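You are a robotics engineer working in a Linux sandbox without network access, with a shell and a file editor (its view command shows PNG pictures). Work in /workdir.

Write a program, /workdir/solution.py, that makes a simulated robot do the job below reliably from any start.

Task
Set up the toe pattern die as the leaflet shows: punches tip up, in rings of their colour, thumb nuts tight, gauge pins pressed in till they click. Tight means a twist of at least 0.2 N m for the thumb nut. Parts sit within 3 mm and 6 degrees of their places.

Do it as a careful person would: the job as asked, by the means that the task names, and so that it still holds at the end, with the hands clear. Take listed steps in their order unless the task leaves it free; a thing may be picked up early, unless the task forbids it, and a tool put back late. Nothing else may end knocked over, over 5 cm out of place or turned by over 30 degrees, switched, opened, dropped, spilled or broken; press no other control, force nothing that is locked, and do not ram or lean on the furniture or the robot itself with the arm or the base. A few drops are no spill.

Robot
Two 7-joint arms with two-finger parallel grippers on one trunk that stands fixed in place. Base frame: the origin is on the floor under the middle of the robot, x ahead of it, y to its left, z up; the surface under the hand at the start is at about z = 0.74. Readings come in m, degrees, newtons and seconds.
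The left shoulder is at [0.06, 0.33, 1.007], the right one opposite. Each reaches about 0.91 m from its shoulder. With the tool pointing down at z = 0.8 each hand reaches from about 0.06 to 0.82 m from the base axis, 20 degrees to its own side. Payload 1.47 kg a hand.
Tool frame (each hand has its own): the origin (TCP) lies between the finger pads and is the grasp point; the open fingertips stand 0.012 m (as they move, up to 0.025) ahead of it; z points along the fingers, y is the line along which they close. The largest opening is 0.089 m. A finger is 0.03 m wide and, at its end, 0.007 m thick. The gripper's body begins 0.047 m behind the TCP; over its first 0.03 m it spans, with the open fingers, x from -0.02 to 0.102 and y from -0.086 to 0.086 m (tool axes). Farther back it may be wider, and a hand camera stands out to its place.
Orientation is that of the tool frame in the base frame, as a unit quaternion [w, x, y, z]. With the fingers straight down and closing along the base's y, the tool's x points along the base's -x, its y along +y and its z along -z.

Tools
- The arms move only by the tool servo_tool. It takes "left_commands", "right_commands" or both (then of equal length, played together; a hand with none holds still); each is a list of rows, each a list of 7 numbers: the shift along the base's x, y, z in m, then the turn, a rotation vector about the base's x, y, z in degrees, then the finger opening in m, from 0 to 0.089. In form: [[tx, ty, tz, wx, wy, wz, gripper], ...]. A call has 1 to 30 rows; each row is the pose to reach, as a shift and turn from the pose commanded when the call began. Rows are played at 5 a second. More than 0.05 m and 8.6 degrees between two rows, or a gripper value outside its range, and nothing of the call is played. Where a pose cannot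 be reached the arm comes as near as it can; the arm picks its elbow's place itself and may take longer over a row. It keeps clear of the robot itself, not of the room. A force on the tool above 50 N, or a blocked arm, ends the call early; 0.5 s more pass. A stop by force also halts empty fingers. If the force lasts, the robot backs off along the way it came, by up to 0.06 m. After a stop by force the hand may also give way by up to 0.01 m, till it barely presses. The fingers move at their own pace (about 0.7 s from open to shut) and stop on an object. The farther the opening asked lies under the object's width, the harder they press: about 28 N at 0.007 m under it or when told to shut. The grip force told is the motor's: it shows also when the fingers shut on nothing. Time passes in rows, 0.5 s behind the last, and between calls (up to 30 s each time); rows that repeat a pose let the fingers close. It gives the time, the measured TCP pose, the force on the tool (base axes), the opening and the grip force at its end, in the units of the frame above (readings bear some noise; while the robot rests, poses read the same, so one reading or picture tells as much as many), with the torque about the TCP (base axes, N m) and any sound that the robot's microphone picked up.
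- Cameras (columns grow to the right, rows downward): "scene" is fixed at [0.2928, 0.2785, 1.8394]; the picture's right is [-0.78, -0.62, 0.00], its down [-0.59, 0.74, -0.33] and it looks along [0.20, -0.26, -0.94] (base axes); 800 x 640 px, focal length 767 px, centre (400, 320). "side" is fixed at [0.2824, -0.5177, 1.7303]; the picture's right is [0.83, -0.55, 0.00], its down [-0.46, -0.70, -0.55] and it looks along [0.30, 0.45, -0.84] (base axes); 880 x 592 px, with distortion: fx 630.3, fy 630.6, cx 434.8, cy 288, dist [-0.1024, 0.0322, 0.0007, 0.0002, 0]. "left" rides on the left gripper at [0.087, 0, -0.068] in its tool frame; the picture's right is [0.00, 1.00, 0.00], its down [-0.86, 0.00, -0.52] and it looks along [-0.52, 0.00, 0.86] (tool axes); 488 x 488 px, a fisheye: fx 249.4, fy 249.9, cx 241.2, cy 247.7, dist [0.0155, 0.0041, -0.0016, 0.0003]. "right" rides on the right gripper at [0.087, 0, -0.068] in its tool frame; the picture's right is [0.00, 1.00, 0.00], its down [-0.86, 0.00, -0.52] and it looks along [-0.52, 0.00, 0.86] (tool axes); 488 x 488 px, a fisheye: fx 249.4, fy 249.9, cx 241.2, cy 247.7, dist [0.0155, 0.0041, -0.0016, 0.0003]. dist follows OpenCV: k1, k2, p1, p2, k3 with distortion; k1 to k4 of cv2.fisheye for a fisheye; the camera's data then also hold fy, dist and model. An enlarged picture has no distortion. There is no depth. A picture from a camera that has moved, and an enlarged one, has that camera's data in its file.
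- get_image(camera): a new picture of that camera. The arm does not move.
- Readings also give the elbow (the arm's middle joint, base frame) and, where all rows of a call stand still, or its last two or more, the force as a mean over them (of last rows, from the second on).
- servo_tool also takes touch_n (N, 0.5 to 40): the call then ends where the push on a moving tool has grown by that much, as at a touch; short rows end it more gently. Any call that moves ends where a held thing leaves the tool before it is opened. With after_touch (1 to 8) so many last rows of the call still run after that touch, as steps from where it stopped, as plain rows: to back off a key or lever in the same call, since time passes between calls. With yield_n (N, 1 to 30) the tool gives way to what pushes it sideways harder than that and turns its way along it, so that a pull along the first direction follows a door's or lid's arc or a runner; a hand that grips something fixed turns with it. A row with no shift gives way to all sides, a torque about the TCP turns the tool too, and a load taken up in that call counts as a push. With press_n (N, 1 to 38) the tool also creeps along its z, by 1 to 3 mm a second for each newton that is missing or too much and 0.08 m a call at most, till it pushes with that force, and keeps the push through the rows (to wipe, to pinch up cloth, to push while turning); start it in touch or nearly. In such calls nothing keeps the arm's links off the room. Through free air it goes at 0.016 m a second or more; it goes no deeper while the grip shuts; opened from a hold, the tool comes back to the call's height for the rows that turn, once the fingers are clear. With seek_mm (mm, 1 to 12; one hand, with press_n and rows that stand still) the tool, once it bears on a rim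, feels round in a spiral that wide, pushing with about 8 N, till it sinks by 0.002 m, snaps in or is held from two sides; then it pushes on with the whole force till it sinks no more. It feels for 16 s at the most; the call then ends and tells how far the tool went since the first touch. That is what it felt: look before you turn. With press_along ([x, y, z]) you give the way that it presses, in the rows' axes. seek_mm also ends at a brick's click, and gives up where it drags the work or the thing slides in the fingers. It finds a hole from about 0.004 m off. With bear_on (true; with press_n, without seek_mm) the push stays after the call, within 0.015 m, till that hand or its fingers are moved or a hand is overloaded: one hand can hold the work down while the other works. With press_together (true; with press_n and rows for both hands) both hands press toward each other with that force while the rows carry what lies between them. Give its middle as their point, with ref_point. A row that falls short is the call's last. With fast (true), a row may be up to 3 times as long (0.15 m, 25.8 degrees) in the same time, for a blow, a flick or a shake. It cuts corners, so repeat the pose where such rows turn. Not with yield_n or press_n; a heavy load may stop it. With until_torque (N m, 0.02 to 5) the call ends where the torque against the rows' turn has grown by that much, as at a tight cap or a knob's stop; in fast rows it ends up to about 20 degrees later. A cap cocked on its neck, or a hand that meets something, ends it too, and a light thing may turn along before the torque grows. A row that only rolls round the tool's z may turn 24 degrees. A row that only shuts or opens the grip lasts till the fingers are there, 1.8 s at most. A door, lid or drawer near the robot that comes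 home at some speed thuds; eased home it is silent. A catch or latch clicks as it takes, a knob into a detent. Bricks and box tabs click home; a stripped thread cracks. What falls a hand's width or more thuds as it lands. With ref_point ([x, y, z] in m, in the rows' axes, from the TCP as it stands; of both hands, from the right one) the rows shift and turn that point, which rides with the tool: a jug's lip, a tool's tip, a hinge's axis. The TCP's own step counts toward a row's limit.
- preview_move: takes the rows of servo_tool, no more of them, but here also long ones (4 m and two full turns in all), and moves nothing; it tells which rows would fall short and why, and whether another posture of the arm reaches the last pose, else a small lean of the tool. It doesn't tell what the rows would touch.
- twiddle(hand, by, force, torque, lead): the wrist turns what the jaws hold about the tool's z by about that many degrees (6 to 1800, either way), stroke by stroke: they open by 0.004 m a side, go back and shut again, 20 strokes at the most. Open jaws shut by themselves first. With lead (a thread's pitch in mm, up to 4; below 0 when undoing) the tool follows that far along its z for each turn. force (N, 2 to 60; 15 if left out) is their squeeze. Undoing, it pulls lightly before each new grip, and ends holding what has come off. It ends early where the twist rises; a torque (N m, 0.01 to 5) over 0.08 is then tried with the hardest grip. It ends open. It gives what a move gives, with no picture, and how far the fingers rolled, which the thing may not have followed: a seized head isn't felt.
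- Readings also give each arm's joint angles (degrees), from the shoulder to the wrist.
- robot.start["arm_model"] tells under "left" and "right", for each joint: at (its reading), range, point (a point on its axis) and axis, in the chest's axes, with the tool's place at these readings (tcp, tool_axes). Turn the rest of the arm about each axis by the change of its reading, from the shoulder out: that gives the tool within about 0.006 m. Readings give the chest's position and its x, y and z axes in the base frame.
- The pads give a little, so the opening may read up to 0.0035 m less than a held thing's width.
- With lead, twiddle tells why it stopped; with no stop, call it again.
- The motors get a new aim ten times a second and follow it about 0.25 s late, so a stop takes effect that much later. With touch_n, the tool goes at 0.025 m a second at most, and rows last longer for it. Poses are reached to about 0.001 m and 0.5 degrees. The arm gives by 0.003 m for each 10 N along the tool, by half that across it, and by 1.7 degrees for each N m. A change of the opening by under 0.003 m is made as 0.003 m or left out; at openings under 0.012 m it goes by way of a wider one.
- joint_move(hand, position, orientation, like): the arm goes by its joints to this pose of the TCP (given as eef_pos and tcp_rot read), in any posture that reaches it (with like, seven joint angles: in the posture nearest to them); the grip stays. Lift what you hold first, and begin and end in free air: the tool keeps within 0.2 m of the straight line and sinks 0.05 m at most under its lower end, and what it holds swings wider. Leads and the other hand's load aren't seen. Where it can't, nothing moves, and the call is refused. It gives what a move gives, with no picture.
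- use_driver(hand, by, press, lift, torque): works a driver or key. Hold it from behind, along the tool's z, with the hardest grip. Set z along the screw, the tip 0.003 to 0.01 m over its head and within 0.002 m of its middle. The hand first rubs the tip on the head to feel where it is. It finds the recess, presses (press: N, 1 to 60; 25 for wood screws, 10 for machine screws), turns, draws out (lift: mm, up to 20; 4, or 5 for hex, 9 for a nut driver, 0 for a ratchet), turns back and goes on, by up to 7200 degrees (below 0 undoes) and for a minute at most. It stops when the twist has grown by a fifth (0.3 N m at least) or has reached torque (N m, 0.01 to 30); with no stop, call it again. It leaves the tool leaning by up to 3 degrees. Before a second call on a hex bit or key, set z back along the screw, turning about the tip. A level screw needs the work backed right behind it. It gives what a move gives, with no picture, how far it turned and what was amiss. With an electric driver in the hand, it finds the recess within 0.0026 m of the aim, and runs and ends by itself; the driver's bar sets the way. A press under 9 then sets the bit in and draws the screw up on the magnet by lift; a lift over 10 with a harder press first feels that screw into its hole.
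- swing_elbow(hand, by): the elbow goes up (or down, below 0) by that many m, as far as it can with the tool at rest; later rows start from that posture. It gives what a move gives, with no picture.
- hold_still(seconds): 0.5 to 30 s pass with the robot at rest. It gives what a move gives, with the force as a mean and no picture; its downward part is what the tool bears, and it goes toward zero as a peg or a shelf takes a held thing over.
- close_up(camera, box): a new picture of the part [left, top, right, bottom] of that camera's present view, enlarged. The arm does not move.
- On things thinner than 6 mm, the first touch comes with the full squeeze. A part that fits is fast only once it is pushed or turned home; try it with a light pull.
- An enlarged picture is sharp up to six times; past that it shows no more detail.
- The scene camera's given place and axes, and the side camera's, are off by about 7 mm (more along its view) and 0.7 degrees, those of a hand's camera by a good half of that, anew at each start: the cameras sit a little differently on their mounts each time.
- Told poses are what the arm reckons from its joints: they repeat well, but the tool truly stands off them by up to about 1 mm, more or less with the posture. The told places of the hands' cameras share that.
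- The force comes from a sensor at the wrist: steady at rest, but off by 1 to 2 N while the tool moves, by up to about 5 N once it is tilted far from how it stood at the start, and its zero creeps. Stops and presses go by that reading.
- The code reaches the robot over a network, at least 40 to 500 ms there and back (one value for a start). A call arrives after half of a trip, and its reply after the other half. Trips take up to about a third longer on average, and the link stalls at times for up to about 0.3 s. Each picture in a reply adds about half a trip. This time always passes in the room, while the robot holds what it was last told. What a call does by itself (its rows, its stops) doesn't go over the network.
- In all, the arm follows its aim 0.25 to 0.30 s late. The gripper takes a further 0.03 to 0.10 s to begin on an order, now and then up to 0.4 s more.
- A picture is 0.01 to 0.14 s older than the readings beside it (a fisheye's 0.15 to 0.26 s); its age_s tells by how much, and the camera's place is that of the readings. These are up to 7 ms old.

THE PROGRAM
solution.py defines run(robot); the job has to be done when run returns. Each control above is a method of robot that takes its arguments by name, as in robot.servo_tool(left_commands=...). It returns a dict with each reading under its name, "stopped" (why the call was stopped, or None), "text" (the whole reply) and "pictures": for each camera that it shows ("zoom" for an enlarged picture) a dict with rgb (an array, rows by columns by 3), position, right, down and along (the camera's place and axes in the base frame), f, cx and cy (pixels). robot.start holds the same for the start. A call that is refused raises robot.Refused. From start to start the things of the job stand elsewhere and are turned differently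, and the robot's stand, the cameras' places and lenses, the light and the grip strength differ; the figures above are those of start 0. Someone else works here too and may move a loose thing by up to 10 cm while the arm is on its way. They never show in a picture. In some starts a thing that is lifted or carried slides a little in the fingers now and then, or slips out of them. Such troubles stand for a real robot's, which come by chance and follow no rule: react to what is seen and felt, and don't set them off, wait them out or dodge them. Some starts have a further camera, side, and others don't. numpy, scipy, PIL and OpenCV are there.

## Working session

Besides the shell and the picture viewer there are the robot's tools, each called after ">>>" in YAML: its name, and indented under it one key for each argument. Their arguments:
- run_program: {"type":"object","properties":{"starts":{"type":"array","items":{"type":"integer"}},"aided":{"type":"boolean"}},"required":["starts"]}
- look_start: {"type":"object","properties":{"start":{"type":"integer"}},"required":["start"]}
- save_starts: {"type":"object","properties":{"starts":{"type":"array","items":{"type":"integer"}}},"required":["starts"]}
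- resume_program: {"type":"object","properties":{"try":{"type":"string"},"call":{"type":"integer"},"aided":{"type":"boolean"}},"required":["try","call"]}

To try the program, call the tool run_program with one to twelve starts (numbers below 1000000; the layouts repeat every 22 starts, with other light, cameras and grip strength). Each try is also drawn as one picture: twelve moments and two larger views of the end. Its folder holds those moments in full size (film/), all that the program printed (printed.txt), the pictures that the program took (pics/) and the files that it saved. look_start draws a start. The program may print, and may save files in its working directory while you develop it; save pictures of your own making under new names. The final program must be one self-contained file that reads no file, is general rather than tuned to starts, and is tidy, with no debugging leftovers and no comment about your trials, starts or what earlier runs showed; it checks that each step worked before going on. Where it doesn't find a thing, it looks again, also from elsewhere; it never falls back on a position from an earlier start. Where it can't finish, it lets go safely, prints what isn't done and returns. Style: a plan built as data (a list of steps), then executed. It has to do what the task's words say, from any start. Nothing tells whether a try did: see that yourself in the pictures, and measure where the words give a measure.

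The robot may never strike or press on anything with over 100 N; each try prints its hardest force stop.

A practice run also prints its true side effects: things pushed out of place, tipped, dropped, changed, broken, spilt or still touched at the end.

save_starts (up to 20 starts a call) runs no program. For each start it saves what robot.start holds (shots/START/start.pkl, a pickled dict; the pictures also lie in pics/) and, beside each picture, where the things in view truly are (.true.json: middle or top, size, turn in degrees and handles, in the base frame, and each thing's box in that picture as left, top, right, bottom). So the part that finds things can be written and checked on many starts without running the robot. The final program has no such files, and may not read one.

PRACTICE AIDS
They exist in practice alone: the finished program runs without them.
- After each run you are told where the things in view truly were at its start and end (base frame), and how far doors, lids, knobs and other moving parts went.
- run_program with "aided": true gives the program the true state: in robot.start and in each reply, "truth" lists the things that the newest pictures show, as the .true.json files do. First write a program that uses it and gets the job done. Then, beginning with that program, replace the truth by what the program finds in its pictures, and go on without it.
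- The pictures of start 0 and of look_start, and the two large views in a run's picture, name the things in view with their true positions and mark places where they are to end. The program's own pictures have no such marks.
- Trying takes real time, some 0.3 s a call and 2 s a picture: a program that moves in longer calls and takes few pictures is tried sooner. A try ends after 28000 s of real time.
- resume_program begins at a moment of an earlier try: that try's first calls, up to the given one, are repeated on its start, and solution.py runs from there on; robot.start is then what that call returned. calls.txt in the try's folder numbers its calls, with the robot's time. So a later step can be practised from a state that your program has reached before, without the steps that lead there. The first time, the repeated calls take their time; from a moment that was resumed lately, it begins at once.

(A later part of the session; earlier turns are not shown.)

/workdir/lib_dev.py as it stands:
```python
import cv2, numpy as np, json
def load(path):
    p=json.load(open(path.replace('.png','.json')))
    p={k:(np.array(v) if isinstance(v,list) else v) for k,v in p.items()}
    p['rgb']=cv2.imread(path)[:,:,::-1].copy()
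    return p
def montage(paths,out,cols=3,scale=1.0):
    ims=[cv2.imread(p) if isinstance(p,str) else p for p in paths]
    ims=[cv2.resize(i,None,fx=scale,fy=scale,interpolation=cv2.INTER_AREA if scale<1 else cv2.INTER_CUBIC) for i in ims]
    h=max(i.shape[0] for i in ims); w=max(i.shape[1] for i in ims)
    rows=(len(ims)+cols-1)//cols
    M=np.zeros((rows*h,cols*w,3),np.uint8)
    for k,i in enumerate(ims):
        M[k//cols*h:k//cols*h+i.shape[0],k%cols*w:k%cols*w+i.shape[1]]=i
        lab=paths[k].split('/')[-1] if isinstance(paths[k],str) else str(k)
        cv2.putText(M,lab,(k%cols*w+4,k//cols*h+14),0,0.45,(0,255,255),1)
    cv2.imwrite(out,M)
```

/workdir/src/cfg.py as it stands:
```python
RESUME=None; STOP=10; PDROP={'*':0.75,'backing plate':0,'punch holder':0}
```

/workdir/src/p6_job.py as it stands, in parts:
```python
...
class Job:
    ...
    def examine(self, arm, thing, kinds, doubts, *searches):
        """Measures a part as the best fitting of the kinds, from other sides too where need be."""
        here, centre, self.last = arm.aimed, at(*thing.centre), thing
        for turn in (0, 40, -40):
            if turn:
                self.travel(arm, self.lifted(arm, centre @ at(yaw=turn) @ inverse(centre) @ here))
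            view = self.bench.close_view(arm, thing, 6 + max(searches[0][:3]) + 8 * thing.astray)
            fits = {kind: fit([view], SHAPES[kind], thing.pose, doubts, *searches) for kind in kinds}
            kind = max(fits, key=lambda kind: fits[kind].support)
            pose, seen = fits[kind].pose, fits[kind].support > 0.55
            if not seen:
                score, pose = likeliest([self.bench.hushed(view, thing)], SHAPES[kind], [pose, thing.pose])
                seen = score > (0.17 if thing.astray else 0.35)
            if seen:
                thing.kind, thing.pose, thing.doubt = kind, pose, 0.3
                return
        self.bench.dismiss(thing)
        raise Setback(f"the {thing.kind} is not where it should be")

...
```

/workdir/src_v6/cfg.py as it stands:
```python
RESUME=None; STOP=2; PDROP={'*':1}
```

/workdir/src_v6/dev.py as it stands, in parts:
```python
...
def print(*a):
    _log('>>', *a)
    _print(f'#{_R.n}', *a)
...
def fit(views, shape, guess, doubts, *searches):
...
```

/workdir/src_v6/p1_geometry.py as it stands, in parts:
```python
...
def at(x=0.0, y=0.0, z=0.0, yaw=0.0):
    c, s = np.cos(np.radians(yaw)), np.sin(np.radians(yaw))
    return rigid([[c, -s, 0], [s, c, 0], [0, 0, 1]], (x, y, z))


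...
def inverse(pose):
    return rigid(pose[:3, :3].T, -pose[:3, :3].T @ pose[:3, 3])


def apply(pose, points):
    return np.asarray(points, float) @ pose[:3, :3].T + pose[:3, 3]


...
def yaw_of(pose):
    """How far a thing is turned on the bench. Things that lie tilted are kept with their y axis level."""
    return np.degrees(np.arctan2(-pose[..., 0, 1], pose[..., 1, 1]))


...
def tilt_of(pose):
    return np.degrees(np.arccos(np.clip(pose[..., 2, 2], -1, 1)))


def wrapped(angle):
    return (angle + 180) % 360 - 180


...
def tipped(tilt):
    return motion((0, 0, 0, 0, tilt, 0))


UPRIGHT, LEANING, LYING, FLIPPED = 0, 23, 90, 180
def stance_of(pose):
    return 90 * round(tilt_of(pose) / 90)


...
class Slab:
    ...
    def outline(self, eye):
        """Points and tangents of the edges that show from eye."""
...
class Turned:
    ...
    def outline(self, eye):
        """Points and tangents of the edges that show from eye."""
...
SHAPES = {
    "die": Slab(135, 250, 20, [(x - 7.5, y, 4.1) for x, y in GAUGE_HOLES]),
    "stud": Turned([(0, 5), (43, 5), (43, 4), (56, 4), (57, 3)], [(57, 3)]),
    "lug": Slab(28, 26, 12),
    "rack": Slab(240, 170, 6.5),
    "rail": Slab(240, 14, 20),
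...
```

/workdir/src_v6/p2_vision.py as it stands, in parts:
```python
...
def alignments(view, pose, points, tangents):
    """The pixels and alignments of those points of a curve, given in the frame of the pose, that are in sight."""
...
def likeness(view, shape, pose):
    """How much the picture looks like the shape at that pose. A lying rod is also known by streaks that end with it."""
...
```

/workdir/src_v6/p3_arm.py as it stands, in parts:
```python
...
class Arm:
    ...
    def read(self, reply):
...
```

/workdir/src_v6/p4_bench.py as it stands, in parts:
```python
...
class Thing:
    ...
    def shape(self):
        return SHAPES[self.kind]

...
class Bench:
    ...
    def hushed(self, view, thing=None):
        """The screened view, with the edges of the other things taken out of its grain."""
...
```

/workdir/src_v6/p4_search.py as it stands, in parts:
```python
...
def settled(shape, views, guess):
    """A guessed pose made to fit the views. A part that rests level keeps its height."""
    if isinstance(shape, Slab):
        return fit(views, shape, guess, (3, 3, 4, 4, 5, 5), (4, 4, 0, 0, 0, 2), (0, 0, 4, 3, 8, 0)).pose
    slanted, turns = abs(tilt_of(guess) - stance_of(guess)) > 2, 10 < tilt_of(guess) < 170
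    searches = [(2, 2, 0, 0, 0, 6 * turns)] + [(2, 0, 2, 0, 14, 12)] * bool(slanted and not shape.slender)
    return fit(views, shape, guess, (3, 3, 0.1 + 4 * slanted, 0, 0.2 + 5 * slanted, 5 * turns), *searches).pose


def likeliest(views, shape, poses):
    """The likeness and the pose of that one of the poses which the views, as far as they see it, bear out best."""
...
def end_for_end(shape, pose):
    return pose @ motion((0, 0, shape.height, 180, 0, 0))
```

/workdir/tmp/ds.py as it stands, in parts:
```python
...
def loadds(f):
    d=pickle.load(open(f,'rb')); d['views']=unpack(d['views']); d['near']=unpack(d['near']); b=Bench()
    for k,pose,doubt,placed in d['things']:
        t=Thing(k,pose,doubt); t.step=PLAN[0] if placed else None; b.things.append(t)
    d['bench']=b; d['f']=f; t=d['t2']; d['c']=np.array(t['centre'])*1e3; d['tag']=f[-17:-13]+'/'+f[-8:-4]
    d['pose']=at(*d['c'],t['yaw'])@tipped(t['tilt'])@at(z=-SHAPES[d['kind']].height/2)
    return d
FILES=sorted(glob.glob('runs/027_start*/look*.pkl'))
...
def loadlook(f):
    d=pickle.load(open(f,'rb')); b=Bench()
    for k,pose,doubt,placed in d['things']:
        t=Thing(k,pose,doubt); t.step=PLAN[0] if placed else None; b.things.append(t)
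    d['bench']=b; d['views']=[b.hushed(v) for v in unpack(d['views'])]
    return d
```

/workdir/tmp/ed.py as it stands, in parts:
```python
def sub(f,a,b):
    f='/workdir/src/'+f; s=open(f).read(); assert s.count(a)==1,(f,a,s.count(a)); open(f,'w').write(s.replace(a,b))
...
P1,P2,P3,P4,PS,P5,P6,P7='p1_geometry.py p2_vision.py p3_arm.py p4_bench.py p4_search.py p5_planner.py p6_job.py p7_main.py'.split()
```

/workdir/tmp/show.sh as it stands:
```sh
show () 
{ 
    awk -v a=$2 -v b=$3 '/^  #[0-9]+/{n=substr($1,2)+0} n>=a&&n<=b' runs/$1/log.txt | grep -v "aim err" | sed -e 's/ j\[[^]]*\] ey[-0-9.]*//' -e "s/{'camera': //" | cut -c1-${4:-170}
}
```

>>> run_program:
  starts: [2065,2045,2046,2047]

```text
start 2065: the program ran to its end; ended at 1255 s after 687 calls; force stops 0; side effects: none; picture: runs/035_start2065/film.png
truly, at the start (base frame, m): backing plate middle [0.668, 0.263, 0.762], turned -96.0 degrees; punch holder middle [0.757, 0.253, 0.769], turned -96.0 degrees; stripper plate middle [0.578, 0.273, 0.763], turned -96.0 degrees; large punch middle [0.581, -0.362, 0.765], turned -84.0 degrees; medium punch middle [0.534, -0.286, 0.765], turned -84.0 degrees; medium punch middle [0.585, -0.402, 0.765], turned -84.0 degrees; medium punch middle [0.617, -0.318, 0.765], turned -84.0 degrees; medium punch middle [0.549, -0.445, 0.765], turned -84.0 degrees; small punch middle [0.538, -0.326, 0.765], turned -84.0 degrees; small punch middle [0.541, -0.366, 0.765], turned -84.0 degrees; small punch middle [0.545, -0.406, 0.765], turned -84.0 degrees; small punch middle [0.574, -0.282, 0.765], turned -84.0 degrees; small punch middle [0.577, -0.322, 0.765], turned -84.0 degrees; small punch middle [0.589, -0.442, 0.765], turned -84.0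 degrees; urethane spring middle [0.584, -0.069, 0.748], turned -158.0 degrees; urethane spring middle [0.802, -0.527, 0.748], turned 179.0 degrees
truly, at the end (base frame, m): backing plate middle [0.667, -0.06, 0.762], turned -90.0 degrees; punch holder middle [0.667, -0.059, 0.773], turned -90.0 degrees; stripper plate middle [0.578, 0.273, 0.763], turned -96.0 degrees; large punch middle [0.667, -0.06, 0.784], turned 151.0 degrees; medium punch middle [0.686, -0.06, 0.784], turned -51.0 degrees; medium punch middle [0.667, -0.022, 0.784], turned -6.0 degrees; medium punch middle [0.667, -0.098, 0.784], turned -74.0 degrees; medium punch middle [0.648, -0.059, 0.784], turned 80.0 degrees; small punch middle [0.681, -0.04, 0.784], turned -59.0 degrees; small punch middle [0.539, -0.361, 0.765], turned -84.0 degrees; small punch middle [0.667, -0.117, 0.784], turned -15.0 degrees; small punch middle [0.667, -0.003, 0.784], turned 126.0 degrees; small punch middle [0.548, -0.441, 0.765], turned -68.0 degrees; small punch middle [0.588, -0.436, 0.765], turned -83.0 degrees; urethane spring middle [0.584, -0.069, 0.748], turned -158.0 degrees; urethane spring middle [0.802, -0.527, 0.748], turned 179.0 degrees
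#98 Setback: FORCED drop of the large punch at [608.0, -278.0, 823.0]
#111 found large punch [586.0, -229.0, 744.0] tilt 90
#175 Setback: FORCED drop of the medium punch at [680.0, -65.0, 818.0]
#188 found medium punch [678.0, -64.0, 802.0] tilt 0
#215 Setback: FORCED drop of the medium punch at [580.0, -306.0, 799.0]
#228 found medium punch [560.0, -316.0, 762.0] tilt 90
#289 Setback: FORCED drop of the medium punch at [611.0, -306.0, 801.0]
#302 found medium punch [594.0, -290.0, 762.0] tilt 90
#325 Setback: the fingers missed the medium punch
#355 found medium punch [604.0, -285.0, 762.0] tilt 90
#447 Setback: FORCED drop of the small punch at [630.0, -87.0, 796.0]
#528 found small punch [611.0, -104.0, 764.0] tilt 90
#546 Setback: the small punch is held by its tip
#634 Setback: the small punch slipped out of the fingers
#648 found small punch [544.0, -399.0, 765.0] tilt 0
#687 ENDED at step 10 t=1255

start 2045: the program ran to its end; ended at 949 s after 443 calls; force stops 0; side effects: none; picture: runs/035_start2045/film.png
truly, at the start (base frame, m): backing plate middle [0.724, 0.317, 0.762], turned -88.0 degrees; punch holder middle [0.813, 0.32, 0.769], turned -88.0 degrees; stripper plate middle [0.634, 0.314, 0.763], turned -88.0 degrees; large punch middle [0.491, -0.314, 0.765], turned -97.0 degrees; medium punch middle [0.462, -0.229, 0.765], turned -97.0 degrees; medium punch middle [0.486, -0.353, 0.765], turned -97.0 degrees; medium punch middle [0.536, -0.279, 0.765], turned -97.0 degrees; medium punch middle [0.442, -0.388, 0.765], turned -97.0 degrees; small punch middle [0.457, -0.269, 0.765], turned -97.0 degrees; small punch middle [0.452, -0.309, 0.765], turned -97.0 degrees; small punch middle [0.447, -0.348, 0.765], turned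 -97.0 degrees; small punch middle [0.501, -0.234, 0.765], turned -97.0 degrees; small punch middle [0.496, -0.274, 0.765], turned -97.0 degrees; small punch middle [0.481, -0.393, 0.765], turned -97.0 degrees; urethane spring middle [0.882, -0.335, 0.748], turned 46.0 degrees; urethane spring middle [0.622, -0.375, 0.748], turned -170.0 degrees
truly, at the end (base frame, m): backing plate middle [0.617, -0.01, 0.762], turned -90.0 degrees; punch holder middle [0.617, -0.01, 0.773], turned -90.0 degrees; stripper plate middle [0.634, 0.314, 0.763], turned -88.0 degrees; large punch middle [0.617, -0.01, 0.784], turned 121.0 degrees; medium punch middle [0.599, -0.01, 0.784], turned -75.0 degrees; medium punch middle [0.617, 0.028, 0.784], turned -92.0 degrees; medium punch middle [0.617, -0.048, 0.784], turned -74.0 degrees; medium punch middle [0.637, -0.01, 0.784], turned -75.0 degrees; small punch middle [0.617, 0.047, 0.784], turned 100.0 degrees; small punch middle [0.631, 0.01, 0.784], turned -22.0 degrees; small punch middle [0.617, -0.066, 0.784], turned 49.0 degrees; small punch middle [0.501, -0.234, 0.765], turned -97.0 degrees; small punch middle [0.496, -0.274, 0.765], turned -97.0 degrees; small punch middle [0.481, -0.393, 0.765], turned -97.0 degrees; urethane spring middle [0.882, -0.335, 0.748], turned 46.0 degrees; urethane spring middle [0.622, -0.375, 0.748], turned -170.0 degrees
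#117 Setback: FORCED drop of the large punch at [616.0, -31.0, 796.0]
#130 found large punch [626.0, -48.0, 786.0] tilt 90
#218 Setback: FORCED drop of the medium punch at [592.0, 1.0, 796.0]
#232 found medium punch [592.0, 2.0, 802.0] tilt 0
#281 Setback: FORCED drop of the small punch at [479.0, -195.0, 770.0]
#295 found small punch [455.0, -191.0, 744.0] tilt 90
#354 Setback: FORCED drop of the small punch at [498.0, -264.0, 799.0]
#367 found small punch [492.0, -261.0, 778.0] tilt 0
#394 Setback: FORCED drop of the small punch at [459.0, -287.0, 772.0]
#408 found small punch [477.0, -273.0, 762.0] tilt 90
#443 ENDED at step 10 t=948

start 2046: the program ran to its end; ended at 1311 s after 587 calls; force stops 0; side effects: none; picture: runs/035_start2046/film.png
truly, at the start (base frame, m): backing plate middle [0.619, 0.324, 0.762], turned -63.0 degrees; punch holder middle [0.699, 0.365, 0.769], turned -63.0 degrees; stripper plate middle [0.539, 0.283, 0.763], turned -63.0 degrees; large punch middle [0.57, -0.307, 0.765], turned -90.0 degrees; medium punch middle [0.53, -0.227, 0.765], turned -90.0 degrees; medium punch middle [0.57, -0.347, 0.765], turned -90.0 degrees; medium punch middle [0.61, -0.267, 0.765], turned -90.0 degrees; medium punch middle [0.53, -0.387, 0.765], turned -90.0 degrees; small punch middle [0.53, -0.267, 0.765], turned -90.0 degrees; small punch middle [0.53, -0.307, 0.765], turned -90.0 degrees; small punch middle [0.53, -0.347, 0.765], turned -90.0 degrees; small punch middle [0.57, -0.227, 0.765], turned -90.0 degrees; small punch middle [0.57, -0.267, 0.765], turned -90.0 degrees; small punch middle [0.57, -0.387, 0.765], turned -90.0 degrees; urethane spring middle [0.72, 0.017, 0.748], turned 61.0 degrees; urethane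 spring middle [0.685, -0.157, 0.748], turned 120.0 degrees
truly, at the end (base frame, m): backing plate middle [0.617, -0.01, 0.762], turned -90.0 degrees; punch holder middle [0.617, -0.011, 0.773], turned -90.0 degrees; stripper plate middle [0.539, 0.283, 0.763], turned -63.0 degrees; large punch middle [0.618, -0.01, 0.784], turned 89.0 degrees; medium punch middle [0.636, -0.01, 0.784], turned -66.0 degrees; medium punch middle [0.618, 0.028, 0.784], turned 54.0 degrees; medium punch middle [0.617, -0.049, 0.784], turned -98.0 degrees; medium punch middle [0.599, -0.011, 0.784], turned -105.0 degrees; small punch middle [0.632, 0.009, 0.784], turned -118.0 degrees; small punch middle [0.617, -0.067, 0.784], turned 0.0 degrees; small punch middle [0.617, 0.047, 0.784], turned 102.0 degrees; small punch middle [0.57, -0.227, 0.765], turned -91.0 degrees; small punch middle [0.57, -0.267, 0.765], turned -90.0 degrees; small punch middle [0.569, -0.386, 0.765], turned -90.0 degrees; urethane spring middle [0.72, 0.017, 0.748], turned 61.0 degrees; urethane spring middle [0.685, -0.157, 0.748], turned 120.0 degrees
#108 Setback: FORCED drop of the large punch at [612.0, -37.0, 796.0]
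#121 found large punch [628.0, -22.0, 786.0] tilt 90
#166 Setback: FORCED drop of the medium punch at [580.0, -143.0, 774.0]
#180 found medium punch [580.0, -143.0, 760.0] tilt 0
#218 Setback: FORCED drop of the medium punch at [598.0, -19.0, 796.0]
#231 found medium punch [596.0, -20.0, 802.0] tilt 0
#257 Setback: FORCED drop of the medium punch at [564.0, -306.0, 772.0]
#271 found medium punch [585.0, -308.0, 762.0] tilt 90
#289 Setback: the medium punch is held by its tip
#378 Setback: FORCED drop of the medium punch at [600.0, -240.0, 822.0]
#391 found medium punch [595.0, -242.0, 778.0] tilt 0
#422 Setback: FORCED drop of the small punch at [574.0, -139.0, 774.0]
#436 found small punch [590.0, -160.0, 744.0] tilt 90
#440 Setback: the hands cannot get at the small punch
#454 found small punch [573.0, -166.0, 744.0] tilt 90
#536 Setback: FORCED drop of the small punch at [540.0, -218.0, 772.0]
#550 found small punch [534.0, -240.0, 762.0] tilt 90
#587 ENDED at step 10 t=1311

start 2047: the program ran to its end; ended at 1144 s after 547 calls; force stops 0; side effects: none; picture: runs/035_start2047/film.png
truly, at the start (base frame, m): backing plate middle [0.688, 0.283, 0.762], turned -100.0 degrees; punch holder middle [0.776, 0.267, 0.769], turned -100.0 degrees; stripper plate middle [0.599, 0.299, 0.763], turned -100.0 degrees; large punch middle [0.622, -0.311, 0.765], turned -90.0 degrees; medium punch middle [0.581, -0.231, 0.765], turned -90.0 degrees; medium punch middle [0.622, -0.351, 0.765], turned -90.0 degrees; medium punch middle [0.661, -0.27, 0.765], turned -90.0 degrees; medium punch middle [0.582, -0.391, 0.765], turned -90.0 degrees; small punch middle [0.581, -0.271, 0.765], turned -90.0 degrees; small punch middle [0.582, -0.311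, 0.765], turned -90.0 degrees; small punch middle [0.582, -0.351, 0.765], turned -90.0 degrees; small punch middle [0.621, -0.231, 0.765], turned -90.0 degrees; small punch middle [0.621, -0.271, 0.765], turned -90.0 degrees; small punch middle [0.622, -0.391, 0.765], turned -90.0 degrees; urethane spring middle [0.427, -0.242, 0.748], turned -50.0 degrees; urethane spring middle [0.709, -0.44, 0.748], turned -103.0 degrees
truly, at the end (base frame, m): backing plate middle [0.667, -0.061, 0.762], turned -90.0 degrees; punch holder middle [0.667, -0.06, 0.773], turned -90.0 degrees; stripper plate middle [0.599, 0.299, 0.763], turned -100.0 degrees; large punch middle [0.667, -0.059, 0.784], turned 50.0 degrees; medium punch middle [0.686, -0.06, 0.784], turned 10.0 degrees; medium punch middle [0.667, -0.022, 0.784], turned -125.0 degrees; medium punch middle [0.667, -0.098, 0.784], turned -40.0 degrees; medium punch middle [0.649, -0.06, 0.784], turned 157.0 degrees; small punch middle [0.682, -0.04, 0.784], turned 86.0 degrees; small punch middle [0.667, -0.003, 0.784], turned -169.0 degrees; small punch middle [0.668, -0.116, 0.784], turned 0.0 degrees; small punch middle [0.621, -0.231, 0.765], turned -90.0 degrees; small punch middle [0.621, -0.271, 0.765], turned -90.0 degrees; small punch middle [0.622, -0.391, 0.765], turned -90.0 degrees; urethane spring middle [0.427, -0.242, 0.748], turned -50.0 degrees; urethane spring middle [0.709, -0.44, 0.748], turned -103.0 degrees
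#128 Setback: FORCED drop of the large punch at [651.0, -86.0, 797.0]
#141 found large punch [674.0, -91.0, 786.0] tilt 90
#190 Setback: FORCED drop of the medium punch at [650.0, -84.0, 817.0]
#203 found medium punch [647.0, -65.0, 786.0] tilt 90
#250 Setback: FORCED drop of the medium punch at [595.0, -281.0, 798.0]
#263 found medium punch [591.0, -281.0, 778.0] tilt 0
#289 Setback: the medium punch slipped out of the fingers
#312 found medium punch [648.0, -193.0, 760.0] tilt 0
#342 Setback: FORCED drop of the medium punch at [671.0, -136.0, 832.0]
#354 found medium punch [654.0, -120.0, 786.0] tilt 90
#438 Setback: FORCED drop of the small punch at [597.0, -207.0, 773.0]
#452 found small punch [581.0, -173.0, 744.0] tilt 90
#468 Setback: the small punch is held by its tip
#547 ENDED at step 10 t=1144
```

```bash
cd /workdir; . tmp/show.sh; show 035_start2065 447 546 150 | grep "sighting\|>>\|choose" | head -40; for r in 2065 2045 2046 2047; do ls runs/035_start$r/f0*punch_holder.jpg | tail -1; done; python3 - <<'EOF'
import cv2,glob,numpy as np,pickle
ims=[]
for r in (2065,2045,2046,2047):
    f=sorted(glob.glob(f'runs/035_start{r}/f0*punch_holder.pkl'))
    f=[x for x in f if 'die' not in x][-1]
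    d=pickle.load(open(f,'rb')); im=cv2.imdecode(d['pic']['rgb'],1)[...,::-1]
    ims.append(cv2.resize(im,(375,375)))
for n in (455,460):
    g=sorted(glob.glob(f'runs/035_start2065/s04[56]*.jpg'))
for x in g[:2]: ims.append(cv2.resize(cv2.imread(x),(750,375)))
cv2.imwrite('tmp/a.png',np.vstack([np.hstack(ims[:4]),np.hstack(ims[4:6])])); print(g)
EOF
```

```text
>> Setback: FORCED drop of the small punch at [630.0, -87.0, 796.0]
  -- sighting small punch 0.31 at [610.4, -102.1, 764.0] tilt 90 yaw -100
  -- sighting small punch 0.30 at [610.4, -104.1, 764.0] tilt 90 yaw 90
  -- sighting small punch 0.29 at [611.7, -105.0, 764.0] tilt 90 yaw 91
  -- sighting small punch 0.16 at [612.3, -103.7, 764.0] tilt 90 yaw -103
  -- sighting small punch 0.15 at [610.4, -102.1, 764.0] tilt 90 yaw 80
  -- sighting small punch -0.06 at [610.0, -106.0, 779.7] tilt 22 yaw 74
  -- sighting small punch -0.01 at [660.4, -120.1, 800.4] tilt 23 yaw -120
  -- sighting small punch -0.03 at [620.6, -95.0, 780.0] tilt 0 yaw 0
  -- sighting small punch 0.35 at [611.2, -104.4, 764.0] tilt 90 yaw 87
  -- sighting small punch 0.35 at [610.4, -104.1, 764.0] tilt 90 yaw 80
  -- sighting small punch 0.33 at [608.9, -104.0, 764.1] tilt 90 yaw 75
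  -- sighting small punch 0.23 at [611.2, -104.4, 764.0] tilt 90 yaw 87
  -- sighting small punch 0.19 at [610.6, -102.8, 764.0] tilt 90 yaw -96
  -- sighting small punch -0.02 at [615.7, -29.8, 779.7] tilt 21 yaw -168
  -- sighting small punch 0.01 at [658.4, -82.1, 800.4] tilt 23 yaw -24
  -- sighting small punch 0.04 at [610.4, -112.1, 764.0] tilt 90 yaw -120
  -- sighting small punch -0.00 at [610.4, -112.1, 764.0] tilt 90 yaw 60
>> found small punch [611.0, -104.0, 764.0] tilt 90
  -- choose small punch at [610.2, -124.4, 764.0] right att [-93.0, 0.0, 0.0] gap 8/13 cost 36.9 HANDOVER [440.0, -133.0, 794.0] cpu 1.2
>> Setback: the small punch is held by its tip
runs/035_start2065/f0679_296_punch_holder.jpg
runs/035_start2045/f0435_164_punch_holder.jpg
runs/035_start2046/f0577_223_punch_holder.jpg
runs/035_start2047/f0535_223_punch_holder.jpg
['runs/035_start2065/s0455.jpg', 'runs/035_start2065/s0460.jpg', 'runs/035_start2065/s0465.jpg']
```

View /workdir/tmp/a.png

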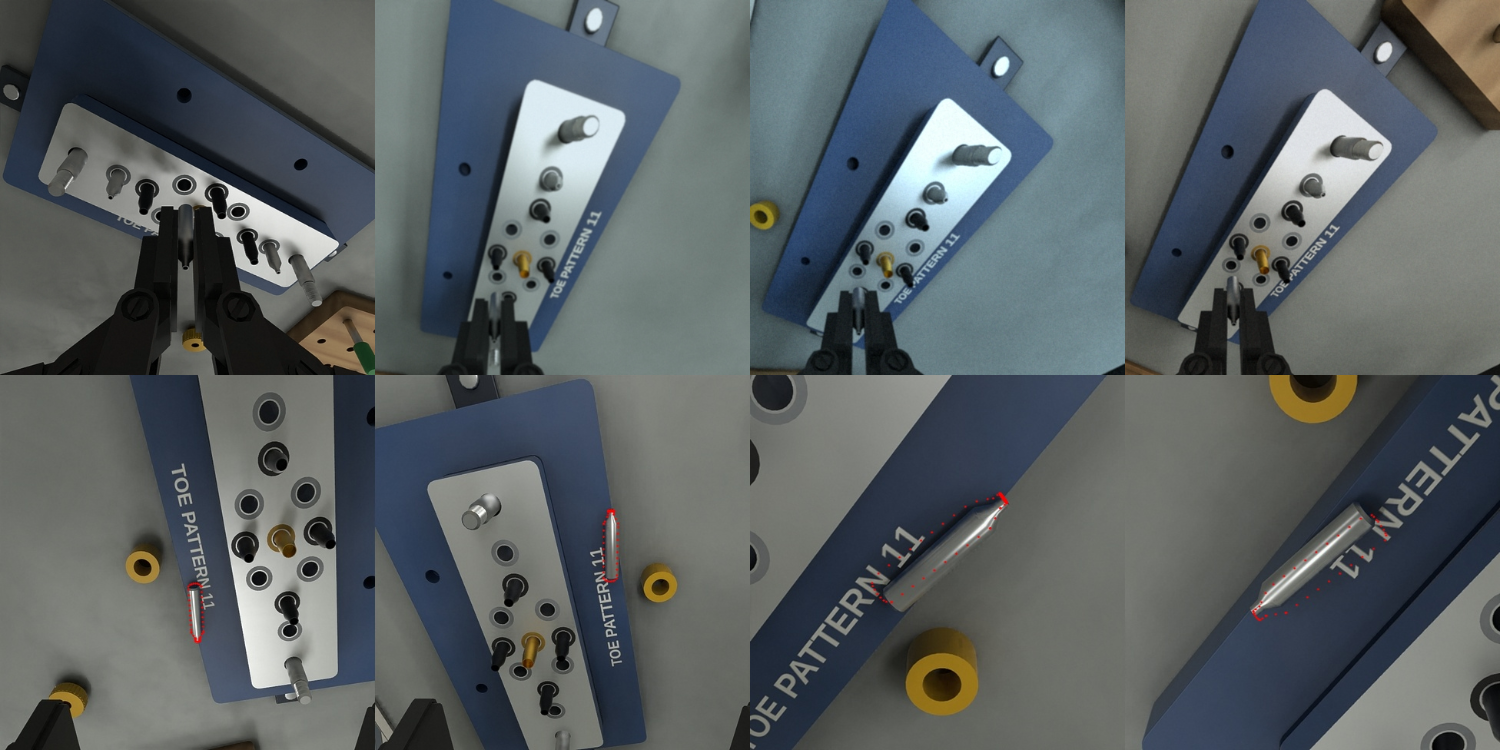

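```bash
cd /workdir && cat tmp/ds.py; ls runs/*/look*.pkl | wc -l; ls tmp/*.py | xargs -n1 basename | tr '\n' ' '
```

```text
import sys,pickle,glob; sys.path.insert(0,'.')
from lib_dev import *
exec(''.join(open(f).read() for f in sorted(glob.glob('src/p[1-9]*.py'))))
def unpack(vs):
    out=[]
    for v in vs:
        p=dict(v['pic']); p['rgb']=cv2.imdecode(p['rgb'],1); out.append(View(p,v['corr'],v['screens']))
    return out
def loadds(f):
    d=pickle.load(open(f,'rb')); d['views']=unpack(d['views']); d['near']=unpack(d['near']); b=Bench()
    for k,pose,doubt,placed in d['things']:
        t=Thing(k,pose,doubt); t.step=PLAN[0] if placed else None; b.things.append(t)
    d['bench']=b; d['f']=f; t=d['t2']; d['c']=np.array(t['centre'])*1e3; d['tag']=f[-17:-13]+'/'+f[-8:-4]
    d['pose']=at(*d['c'],t['yaw'])@tipped(t['tilt'])@at(z=-SHAPES[d['kind']].height/2)
    return d
FILES=sorted(glob.glob('runs/027_start*/look*.pkl'))
def crop(v,p,r=45,size=200,pose=None,shape=None):
    c=v.project(np.array([p]))[0]; s=r/v.pixel_size(p)
    M=np.array([[size/2/s,0,size/2-c[0]*size/2/s],[0,size/2/s,size/2-c[1]*size/2/s]])
    im=cv2.warpAffine(np.ascontiguousarray(v.picture['rgb'][...,::-1]),M,(size,size),flags=cv2.INTER_AREA)
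    if pose is not None:
        u=v.project(apply(pose,[(0,0,-8),(0,0,shape.height+8)]))@M[:,:2].T+M[:,2]
        for q,col in zip(u,((255,0,0),(0,0,255))): cv2.circle(im,tuple(int(x) for x in q),2,col,-1)
    return im
def loadfit(f):
    d=pickle.load(open(f,'rb')); p=dict(d['pic']); p['rgb']=cv2.imdecode(p['rgb'],1)
    return View(p,d['corr'],d['screens']),d
def loadlook(f):
    d=pickle.load(open(f,'rb')); b=Bench()
    for k,pose,doubt,placed in d['things']:
        t=Thing(k,pose,doubt); t.step=PLAN[0] if placed else None; b.things.append(t)
    d['bench']=b; d['views']=[b.hushed(v) for v in unpack(d['views'])]
    return d
1256
base_find.py c1.py c2.py collect.py conf.py d1.py dropexp.py ds.py e.py e1.py e2.py ed.py exp.py fallexp.py far.py ins.py ins2.py insexp.py insexp2.py k1.py k2.py label.py lay.py mc.py mont.py pinexp.py pl.py plan_all.py probe_ho.py r1.py r2.py r3.py r4.py r5.py r6.py r7.py r8.py refit.py s1.py s2.py s3.py s4.py s5.py s6.py s7.py s8.py slips.py st.py t1.py t2.py t3.py t4.py t5.py t6.py taps.py tip.py topple.py v1.py v2.py v3.py v4.py v5.py world.py 
```

```bash
cd /workdir && export OMP_NUM_THREADS=1 && cat > tmp/w1.py <<'EOF'
exec(open('tmp/ds.py').read())
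import time
rng=np.random.default_rng(0)
def variants(shape,views,guess):
    slanted=abs(tilt_of(guess)-stance_of(guess))>2
    D=(3, 3, 0.1 + 4 * slanted, 0, 0.2 + 5 * slanted, 5)
    return [fit(views,shape,guess,D,s).pose for s in ((2,2,0,0,0,6),(2.5,4,0,0,0,12),(3,5,0,0,0,16))]
rows=[]
for f in FILES:
    try: d=loadds(f)
    except Exception as e: continue
    if 'punch' not in d['kind'] or abs(d['t2']['tilt']-90)>15: continue
    b=d['bench']; views=[b.hushed(v) for v in d['near']]; shape=SHAPES[d['kind']]
    for k in range(3):
        g=at(*d['c']+np.r_[rng.uniform(-1.5,1.5,2),0],d['t2']['yaw']+rng.uniform(-11,11))@tipped(d['t2']['tilt'])@at(z=-20)
        row=[]
        A=variants(shape,views,g); B=variants(shape,views,end_for_end(shape,g))
        for sel in ([0],[1],[2],[0,1]):
            a=likeliest(views,shape,[g]+[A[i] for i in sel]); bb=likeliest(views,shape,[end_for_end(shape,g)]+[B[i] for i in sel])
            row+=[a[0],bb[0],abs(wrapped(yaw_of(a[1])-d['t2']['yaw']))]
        rows.append(row)
R=np.array(rows); print(len(R))
for i in range(4):
    a,b,e=R[:,3*i:3*i+3].T
    print(i,'mean',a.mean().round(3),'low',(np.maximum(a,b)<0.17).mean().round(2),'wrong way',(b>a).mean().round(2),'yaw err>3',(e>3).mean().round(2))
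EOF
time python3 tmp/w1.py
```

```text
132
0 mean -0.258 low 1.0 wrong way 0.56 yaw err>3 0.77
1 mean -0.245 low 1.0 wrong way 0.5 yaw err>3 0.84
2 mean -0.229 low 1.0 wrong way 0.47 yaw err>3 0.88
3 mean -0.239 low 1.0 wrong way 0.5 yaw err>3 0.81
real	3m1.750s
user	2m56.111s
sys	0m5.607s
```

```bash
cd /workdir && export OMP_NUM_THREADS=1 && cat > tmp/w1.py <<'EOF'
exec(open('tmp/ds.py').read())
import time,re,os
rng=np.random.default_rng(0)
cases=[]
for run in sorted(glob.glob('runs/0[23][0-9]_start*')):
    if int(run[5:8])<29: continue
    txt=open(run+'/printed.txt').read().split('\n')
    for i,l in enumerate(txt):
        m=re.match(r'#(\d+) found (\w+ punch) \[(.*)\] tilt (\d+)',l)
        if not m or abs(int(m[4])-90)>8: continue
        n=int(m[1]); c=np.array(eval(m[3])); flip='held by its tip' in txt[i+1]
        if 'missed' in txt[i+1] or 'not where' in txt[i+1] or 'cannot' in txt[i+1]: continue
        fs=[f for f in sorted(glob.glob(f"{run}/f0*_{m[2].replace(' ','_')}.pkl")) if n<int(os.path.basename(f)[1:5])<n+14]
        if not fs: continue
        out=pickle.load(open(fs[0],'rb'))['out']; pose=out[0]
        if np.linalg.norm(apply(pose,(0,0,20))-c)>6: continue
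        if flip: pose=end_for_end(SHAPES[m[2]],pose)
        for f in sorted(glob.glob(run+'/look*.pkl')):
            k=int(f[-8:-4])
            if n-90<k<=n:
                d=pickle.load(open(f,'rb'))
                if d['size']<70 and np.linalg.norm(d['place']-c[:2])<5: cases.append((f,m[2],pose,out[1],flip))
print(len(cases)); pickle.dump(cases,open('tmp/cases.pkl','wb'))
def variants(shape,views,guess):
    D=(3, 3, 0.1, 0, 0.2, 5)
    return [fit(views,shape,guess,D,s).pose for s in ((2,2,0,0,0,6),(2.5,4,0,0,0,12))]
rows=[]
for f,kind,pose,sup,flip in cases:
    d=loadlook(f); views=d['views']; shape=SHAPES[kind]; c=apply(pose,(0,0,20))
    for k in range(2):
        g=at(*c+np.r_[rng.uniform(-1.5,1.5,2),0],rng.uniform(-10,10))@at(*-c)@pose
        row=[]
        A=variants(shape,views,g); B=variants(shape,views,end_for_end(shape,g))
        for sel in ([0],[1],[0,1]):
            a=likeliest(views,shape,[g]+[A[i] for i in sel]); bb=likeliest(views,shape,[end_for_end(shape,g)]+[B[i] for i in sel])
            row+=[a[0],bb[0],abs(wrapped(yaw_of(a[1])-yaw_of(pose)))]
        rows.append(row)
    print(f[5:],kind[:3],f'{sup:.2f}',flip,np.round(row,2).tolist())
R=np.array(rows); print(len(R))
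for i in range(3):
    a,b,e=R[:,3*i:3*i+3].T
    print(i,'mean',a.mean().round(3),'low',(np.maximum(a,b)<0.17).mean().round(2),'wrong way',(b>a).mean().round(2),'yaw err>3',(e>3).mean().round(2))
EOF
time python3 tmp/w1.py
```

```text
28
029_start2020/look0235.pkl lar 0.54 False [0.57, 0.62, 4.42, 0.59, 0.61, 2.33, 0.59, 0.62, 2.33]
029_start2020/look0397.pkl med 0.70 False [0.5, 0.38, 3.04, 0.53, 0.45, 0.0, 0.53, 0.45, 0.0]
029_start2020/look0472.pkl med 0.55 False [0.41, 0.37, 0.25, 0.41, 0.37, 0.24, 0.41, 0.37, 0.24]
029_start2020/look0492.pkl med 0.56 False [0.51, 0.43, 0.26, 0.51, 0.41, 0.3, 0.51, 0.43, 0.26]
029_start2020/look0566.pkl med 0.64 False [0.42, 0.37, 0.28, 0.42, 0.38, 0.34, 0.42, 0.38, 0.28]
029_start2020/look0738.pkl sma 0.46 False [0.44, 0.37, 0.02, 0.44, 0.39, 0.56, 0.44, 0.39, 0.02]
029_start2020/look0794.pkl sma 0.51 False [0.36, 0.37, 0.6, 0.3, 0.44, 3.56, 0.36, 0.44, 0.6]
029_start2021/look0132.pkl med 0.66 False [0.44, 0.41, 0.11, 0.44, 0.41, 0.11, 0.44, 0.41, 0.11]
029_start2021/look0273.pkl med 0.60 False [0.35, 0.28, 2.31, 0.42, 0.28, 0.17, 0.42, 0.28, 0.17]
029_start2022/look0215.pkl med 0.72 False [0.56, 0.25, 0.39, 0.56, 0.38, 0.33, 0.56, 0.38, 0.39]
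029_start2022/look0310.pkl sma 0.58 False [0.47, 0.41, 2.04, 0.47, 0.41, 2.02, 0.47, 0.41, 2.04]
029_start2022/look0397.pkl sma 0.49 False [0.44, 0.26, 3.64, 0.42, 0.25, 1.97, 0.44, 0.26, 3.64]
029_start2023/look0140.pkl med 0.69 False [0.32, 0.32, 3.1, 0.44, 0.4, 0.2, 0.44, 0.4, 0.2]
035_start2045/look0130.pkl lar 1.00 False [0.46, 0.36, 0.12, 0.46, 0.36, 0.11, 0.46, 0.36, 0.12]
035_start2045/look0295.pkl sma 0.56 False [0.38, 0.43, 1.76, 0.5, 0.46, 4.02, 0.5, 0.46, 4.02]
035_start2045/look0408.pkl sma 0.68 False [0.26, 0.35, 3.75, 0.46, 0.34, 0.34, 0.46, 0.35, 0.34]
035_start2046/look0121.pkl lar 0.93 False [0.36, 0.35, 0.99, 0.39, 0.35, 0.5, 0.39, 0.35, 0.5]
035_start2046/look0271.pkl med 0.45 True [0.32, 0.37, 1.52, 0.32, 0.33, 0.37, 0.32, 0.37, 0.37]
035_start2046/look0454.pkl sma 0.57 False [0.32, 0.36, 5.83, 0.26, 0.31, 2.06, 0.32, 0.36, 5.83]
035_start2047/look0141.pkl lar 0.95 False [0.41, 0.36, 4.18, 0.55, 0.49, 0.26, 0.55, 0.49, 0.26]
035_start2047/look0203.pkl med 0.85 False [0.37, 0.26, 0.3, 0.37, 0.22, 0.3, 0.37, 0.26, 0.3]
035_start2047/look0354.pkl med 0.97 False [0.4, 0.24, 0.01, 0.4, 0.24, 0.01, 0.4, 0.24, 0.01]
035_start2047/look0452.pkl sma 0.50 True [0.35, 0.37, 1.63, 0.35, 0.36, 1.62, 0.35, 0.37, 1.63]
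035_start2065/look0111.pkl lar 0.90 False [0.54, 0.5, 2.09, 0.57, 0.51, 0.33, 0.57, 0.51, 0.33]
035_start2065/look0340.pkl med 0.94 False [0.14, 0.15, 1.94, 0.25, 0.15, 1.23, 0.25, 0.15, 1.23]
035_start2065/look0460.pkl sma 0.47 True [0.16, 0.23, 4.05, 0.16, 0.24, 4.05, 0.16, 0.24, 4.05]
035_start2065/look0465.pkl sma 0.47 True [0.22, 0.27, 0.85, 0.16, 0.26, 0.65, 0.22, 0.27, 0.85]
035_start2065/look0513.pkl sma 0.47 True [0.29, 0.24, 0.12, 0.25, 0.19, 0.06, 0.29, 0.24, 0.12]
56
0 mean 0.387 low 0.02 wrong way 0.36 yaw err>3 0.29
1 mean 0.408 low 0.0 wrong way 0.23 yaw err>3 0.07
2 mean 0.417 low 0.0 wrong way 0.23 yaw err>3 0.12
real	1m40.291s
user	1m38.951s
sys	0m1.863s
```

```bash
cd /workdir && export OMP_NUM_THREADS=1 && cat > tmp/w2.py <<'EOF'
exec(open('tmp/ds.py').read())
cases=pickle.load(open('tmp/cases.pkl','rb')); rng=np.random.default_rng(1)
def ends(views,shape,pose):
    # clarity of the outline where the two ways round differ
    out=0
    for v in views:
        eye=apply(inverse(pose),v.pose[:3,3]); p,t=shape.outline(eye)
        sc=[]
        for m in (p[:,2]<7,p[:,2]>33):
            sc.append(alignments(v,pose,p[m],t[m])[1].mean())
        out+=np.mean(sc)
    return out/len(views)
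rows=[]
for f,kind,pose,sup,flip in cases:
    d=loadlook(f); views=d['views']; shape=SHAPES[kind]; c=apply(pose,(0,0,20))
    g=at(*c+np.r_[rng.uniform(-1.5,1.5,2),0],rng.uniform(-8,8))@at(*-c)@pose
    A=[fit(views,shape,x,(3,3,0.1,0,0.2,5),(2.5,4,0,0,0,12)) for x in (g,end_for_end(shape,g))]
    L=[likeliest(views,shape,[a.pose])[0] for a in A]
    best=A[int(L[1]>L[0])].pose; P=[best,end_for_end(shape,best)][::-1 if L[1]>L[0] else 1]
    F=[[fit([v],shape,p,(2,2,1,0,1,2),(3,1.5,0,0,0,0)) for v in views] for p in P]
    S=[sum(x.support for x in fs) for fs in F]
    E=[np.mean([ends([v],shape,x.pose) for v,x in zip(views,fs)]) for fs in F]
    LL=[np.mean([likeness(v,shape,x.pose) for v,x in zip(views,fs)]) for fs in F]
    rows.append([L[0]-L[1],A[0].support-A[1].support,S[0]-S[1],E[0]-E[1],LL[0]-LL[1]])
    print(f[5:],kind[:3],flip,np.round(rows[-1],2).tolist())
R=np.array(rows); print((R<0).mean(0))
EOF
time python3 tmp/w2.py
```

```text
029_start2020/look0235.pkl lar False [0.03, -0.1, -0.33, -0.01, -0.02]
029_start2020/look0397.pkl med False [0.03, 0.23, 0.42, 0.26, 0.04]
029_start2020/look0472.pkl med False [0.04, 0.18, 0.35, 0.25, 0.07]
029_start2020/look0492.pkl med False [0.09, 0.12, 0.47, 0.25, 0.15]
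029_start2020/look0566.pkl med False [0.03, 0.04, 0.17, 0.28, 0.08]
029_start2020/look0738.pkl sma False [0.02, 0.11, -0.22, 0.09, 0.02]
029_start2020/look0794.pkl sma False [-0.07, 0.27, -0.09, 0.04, -0.04]
029_start2021/look0132.pkl med False [0.03, 0.05, 0.27, 0.24, 0.11]
029_start2021/look0273.pkl med False [0.16, 0.18, 0.45, 0.22, 0.13]
029_start2022/look0215.pkl med False [0.2, 0.24, 0.55, 0.33, 0.2]
029_start2022/look0310.pkl sma False [0.18, -0.0, -0.18, 0.12, 0.05]
029_start2022/look0397.pkl sma False [0.05, 0.04, 0.51, 0.0, 0.11]
029_start2023/look0140.pkl med False [0.05, 0.3, 0.35, 0.26, 0.06]
035_start2045/look0130.pkl lar False [0.1, 0.22, 0.52, 0.15, 0.07]
035_start2045/look0295.pkl sma False [0.06, 0.34, 0.41, 0.08, 0.05]
035_start2045/look0408.pkl sma False [0.07, 0.24, 0.26, 0.29, 0.04]
035_start2046/look0121.pkl lar False [0.03, -0.04, 0.34, 0.19, 0.05]
035_start2046/look0271.pkl med True [-0.02, 0.14, 0.27, 0.24, -0.04]
035_start2046/look0454.pkl sma False [0.0, -0.01, 0.15, 0.25, 0.04]
035_start2047/look0141.pkl lar False [0.06, 0.14, 0.36, 0.09, 0.07]
035_start2047/look0203.pkl med False [0.15, 0.23, 0.42, 0.34, 0.13]
035_start2047/look0354.pkl med False [0.26, 0.29, 0.58, 0.34, 0.21]
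035_start2047/look0452.pkl sma True [-0.01, 0.05, 0.2, 0.16, 0.03]
035_start2065/look0111.pkl lar False [0.07, 0.08, 0.42, 0.06, 0.08]
035_start2065/look0340.pkl med False [0.11, 0.05, 0.66, 0.29, 0.18]
035_start2065/look0460.pkl sma True [-0.09, 0.09, -0.12, 0.03, -0.14]
035_start2065/look0465.pkl sma True [0.09, 0.14, 0.2, 0.09, -0.02]
035_start2065/look0513.pkl sma True [0.17, 0.19, 0.37, 0.04, 0.12]
[0.14285714 0.14285714 0.17857143 0.03571429 0.17857143]
real	0m47.632s
user	0m45.207s
sys	0m0.782s
```

```bash
cd /workdir && cat > tmp/e.py <<'EOF'
exec(open('/workdir/tmp/ed.py').read())
sub(PS,'''    searches = [(2, 2, 0, 0, 0, 6 * turns)] + [(2, 0, 2, 0, 14, 12)] * bool(slanted and not shape.slender)
''','''    searches = [(2.5, 4, 0, 0, 0, 12) if shape.slender and stance_of(guess) == LYING else (2, 2, 0, 0, 0, 6 * turns)]
    searches += [(2, 0, 2, 0, 14, 12)] * bool(slanted and not shape.slender)
''')
EOF
python3 tmp/e.py
echo "RESUME=None; STOP=20; PDROP={'*':0,'spring':0.8,'thumb nut':0.9,'gauge pin':0.9,'stripper plate':1}" > src/cfg.py
./build.sh src/dev.py src/devrun.py src/cfg.py tmp/topple.py
```

```text
(no output)
```

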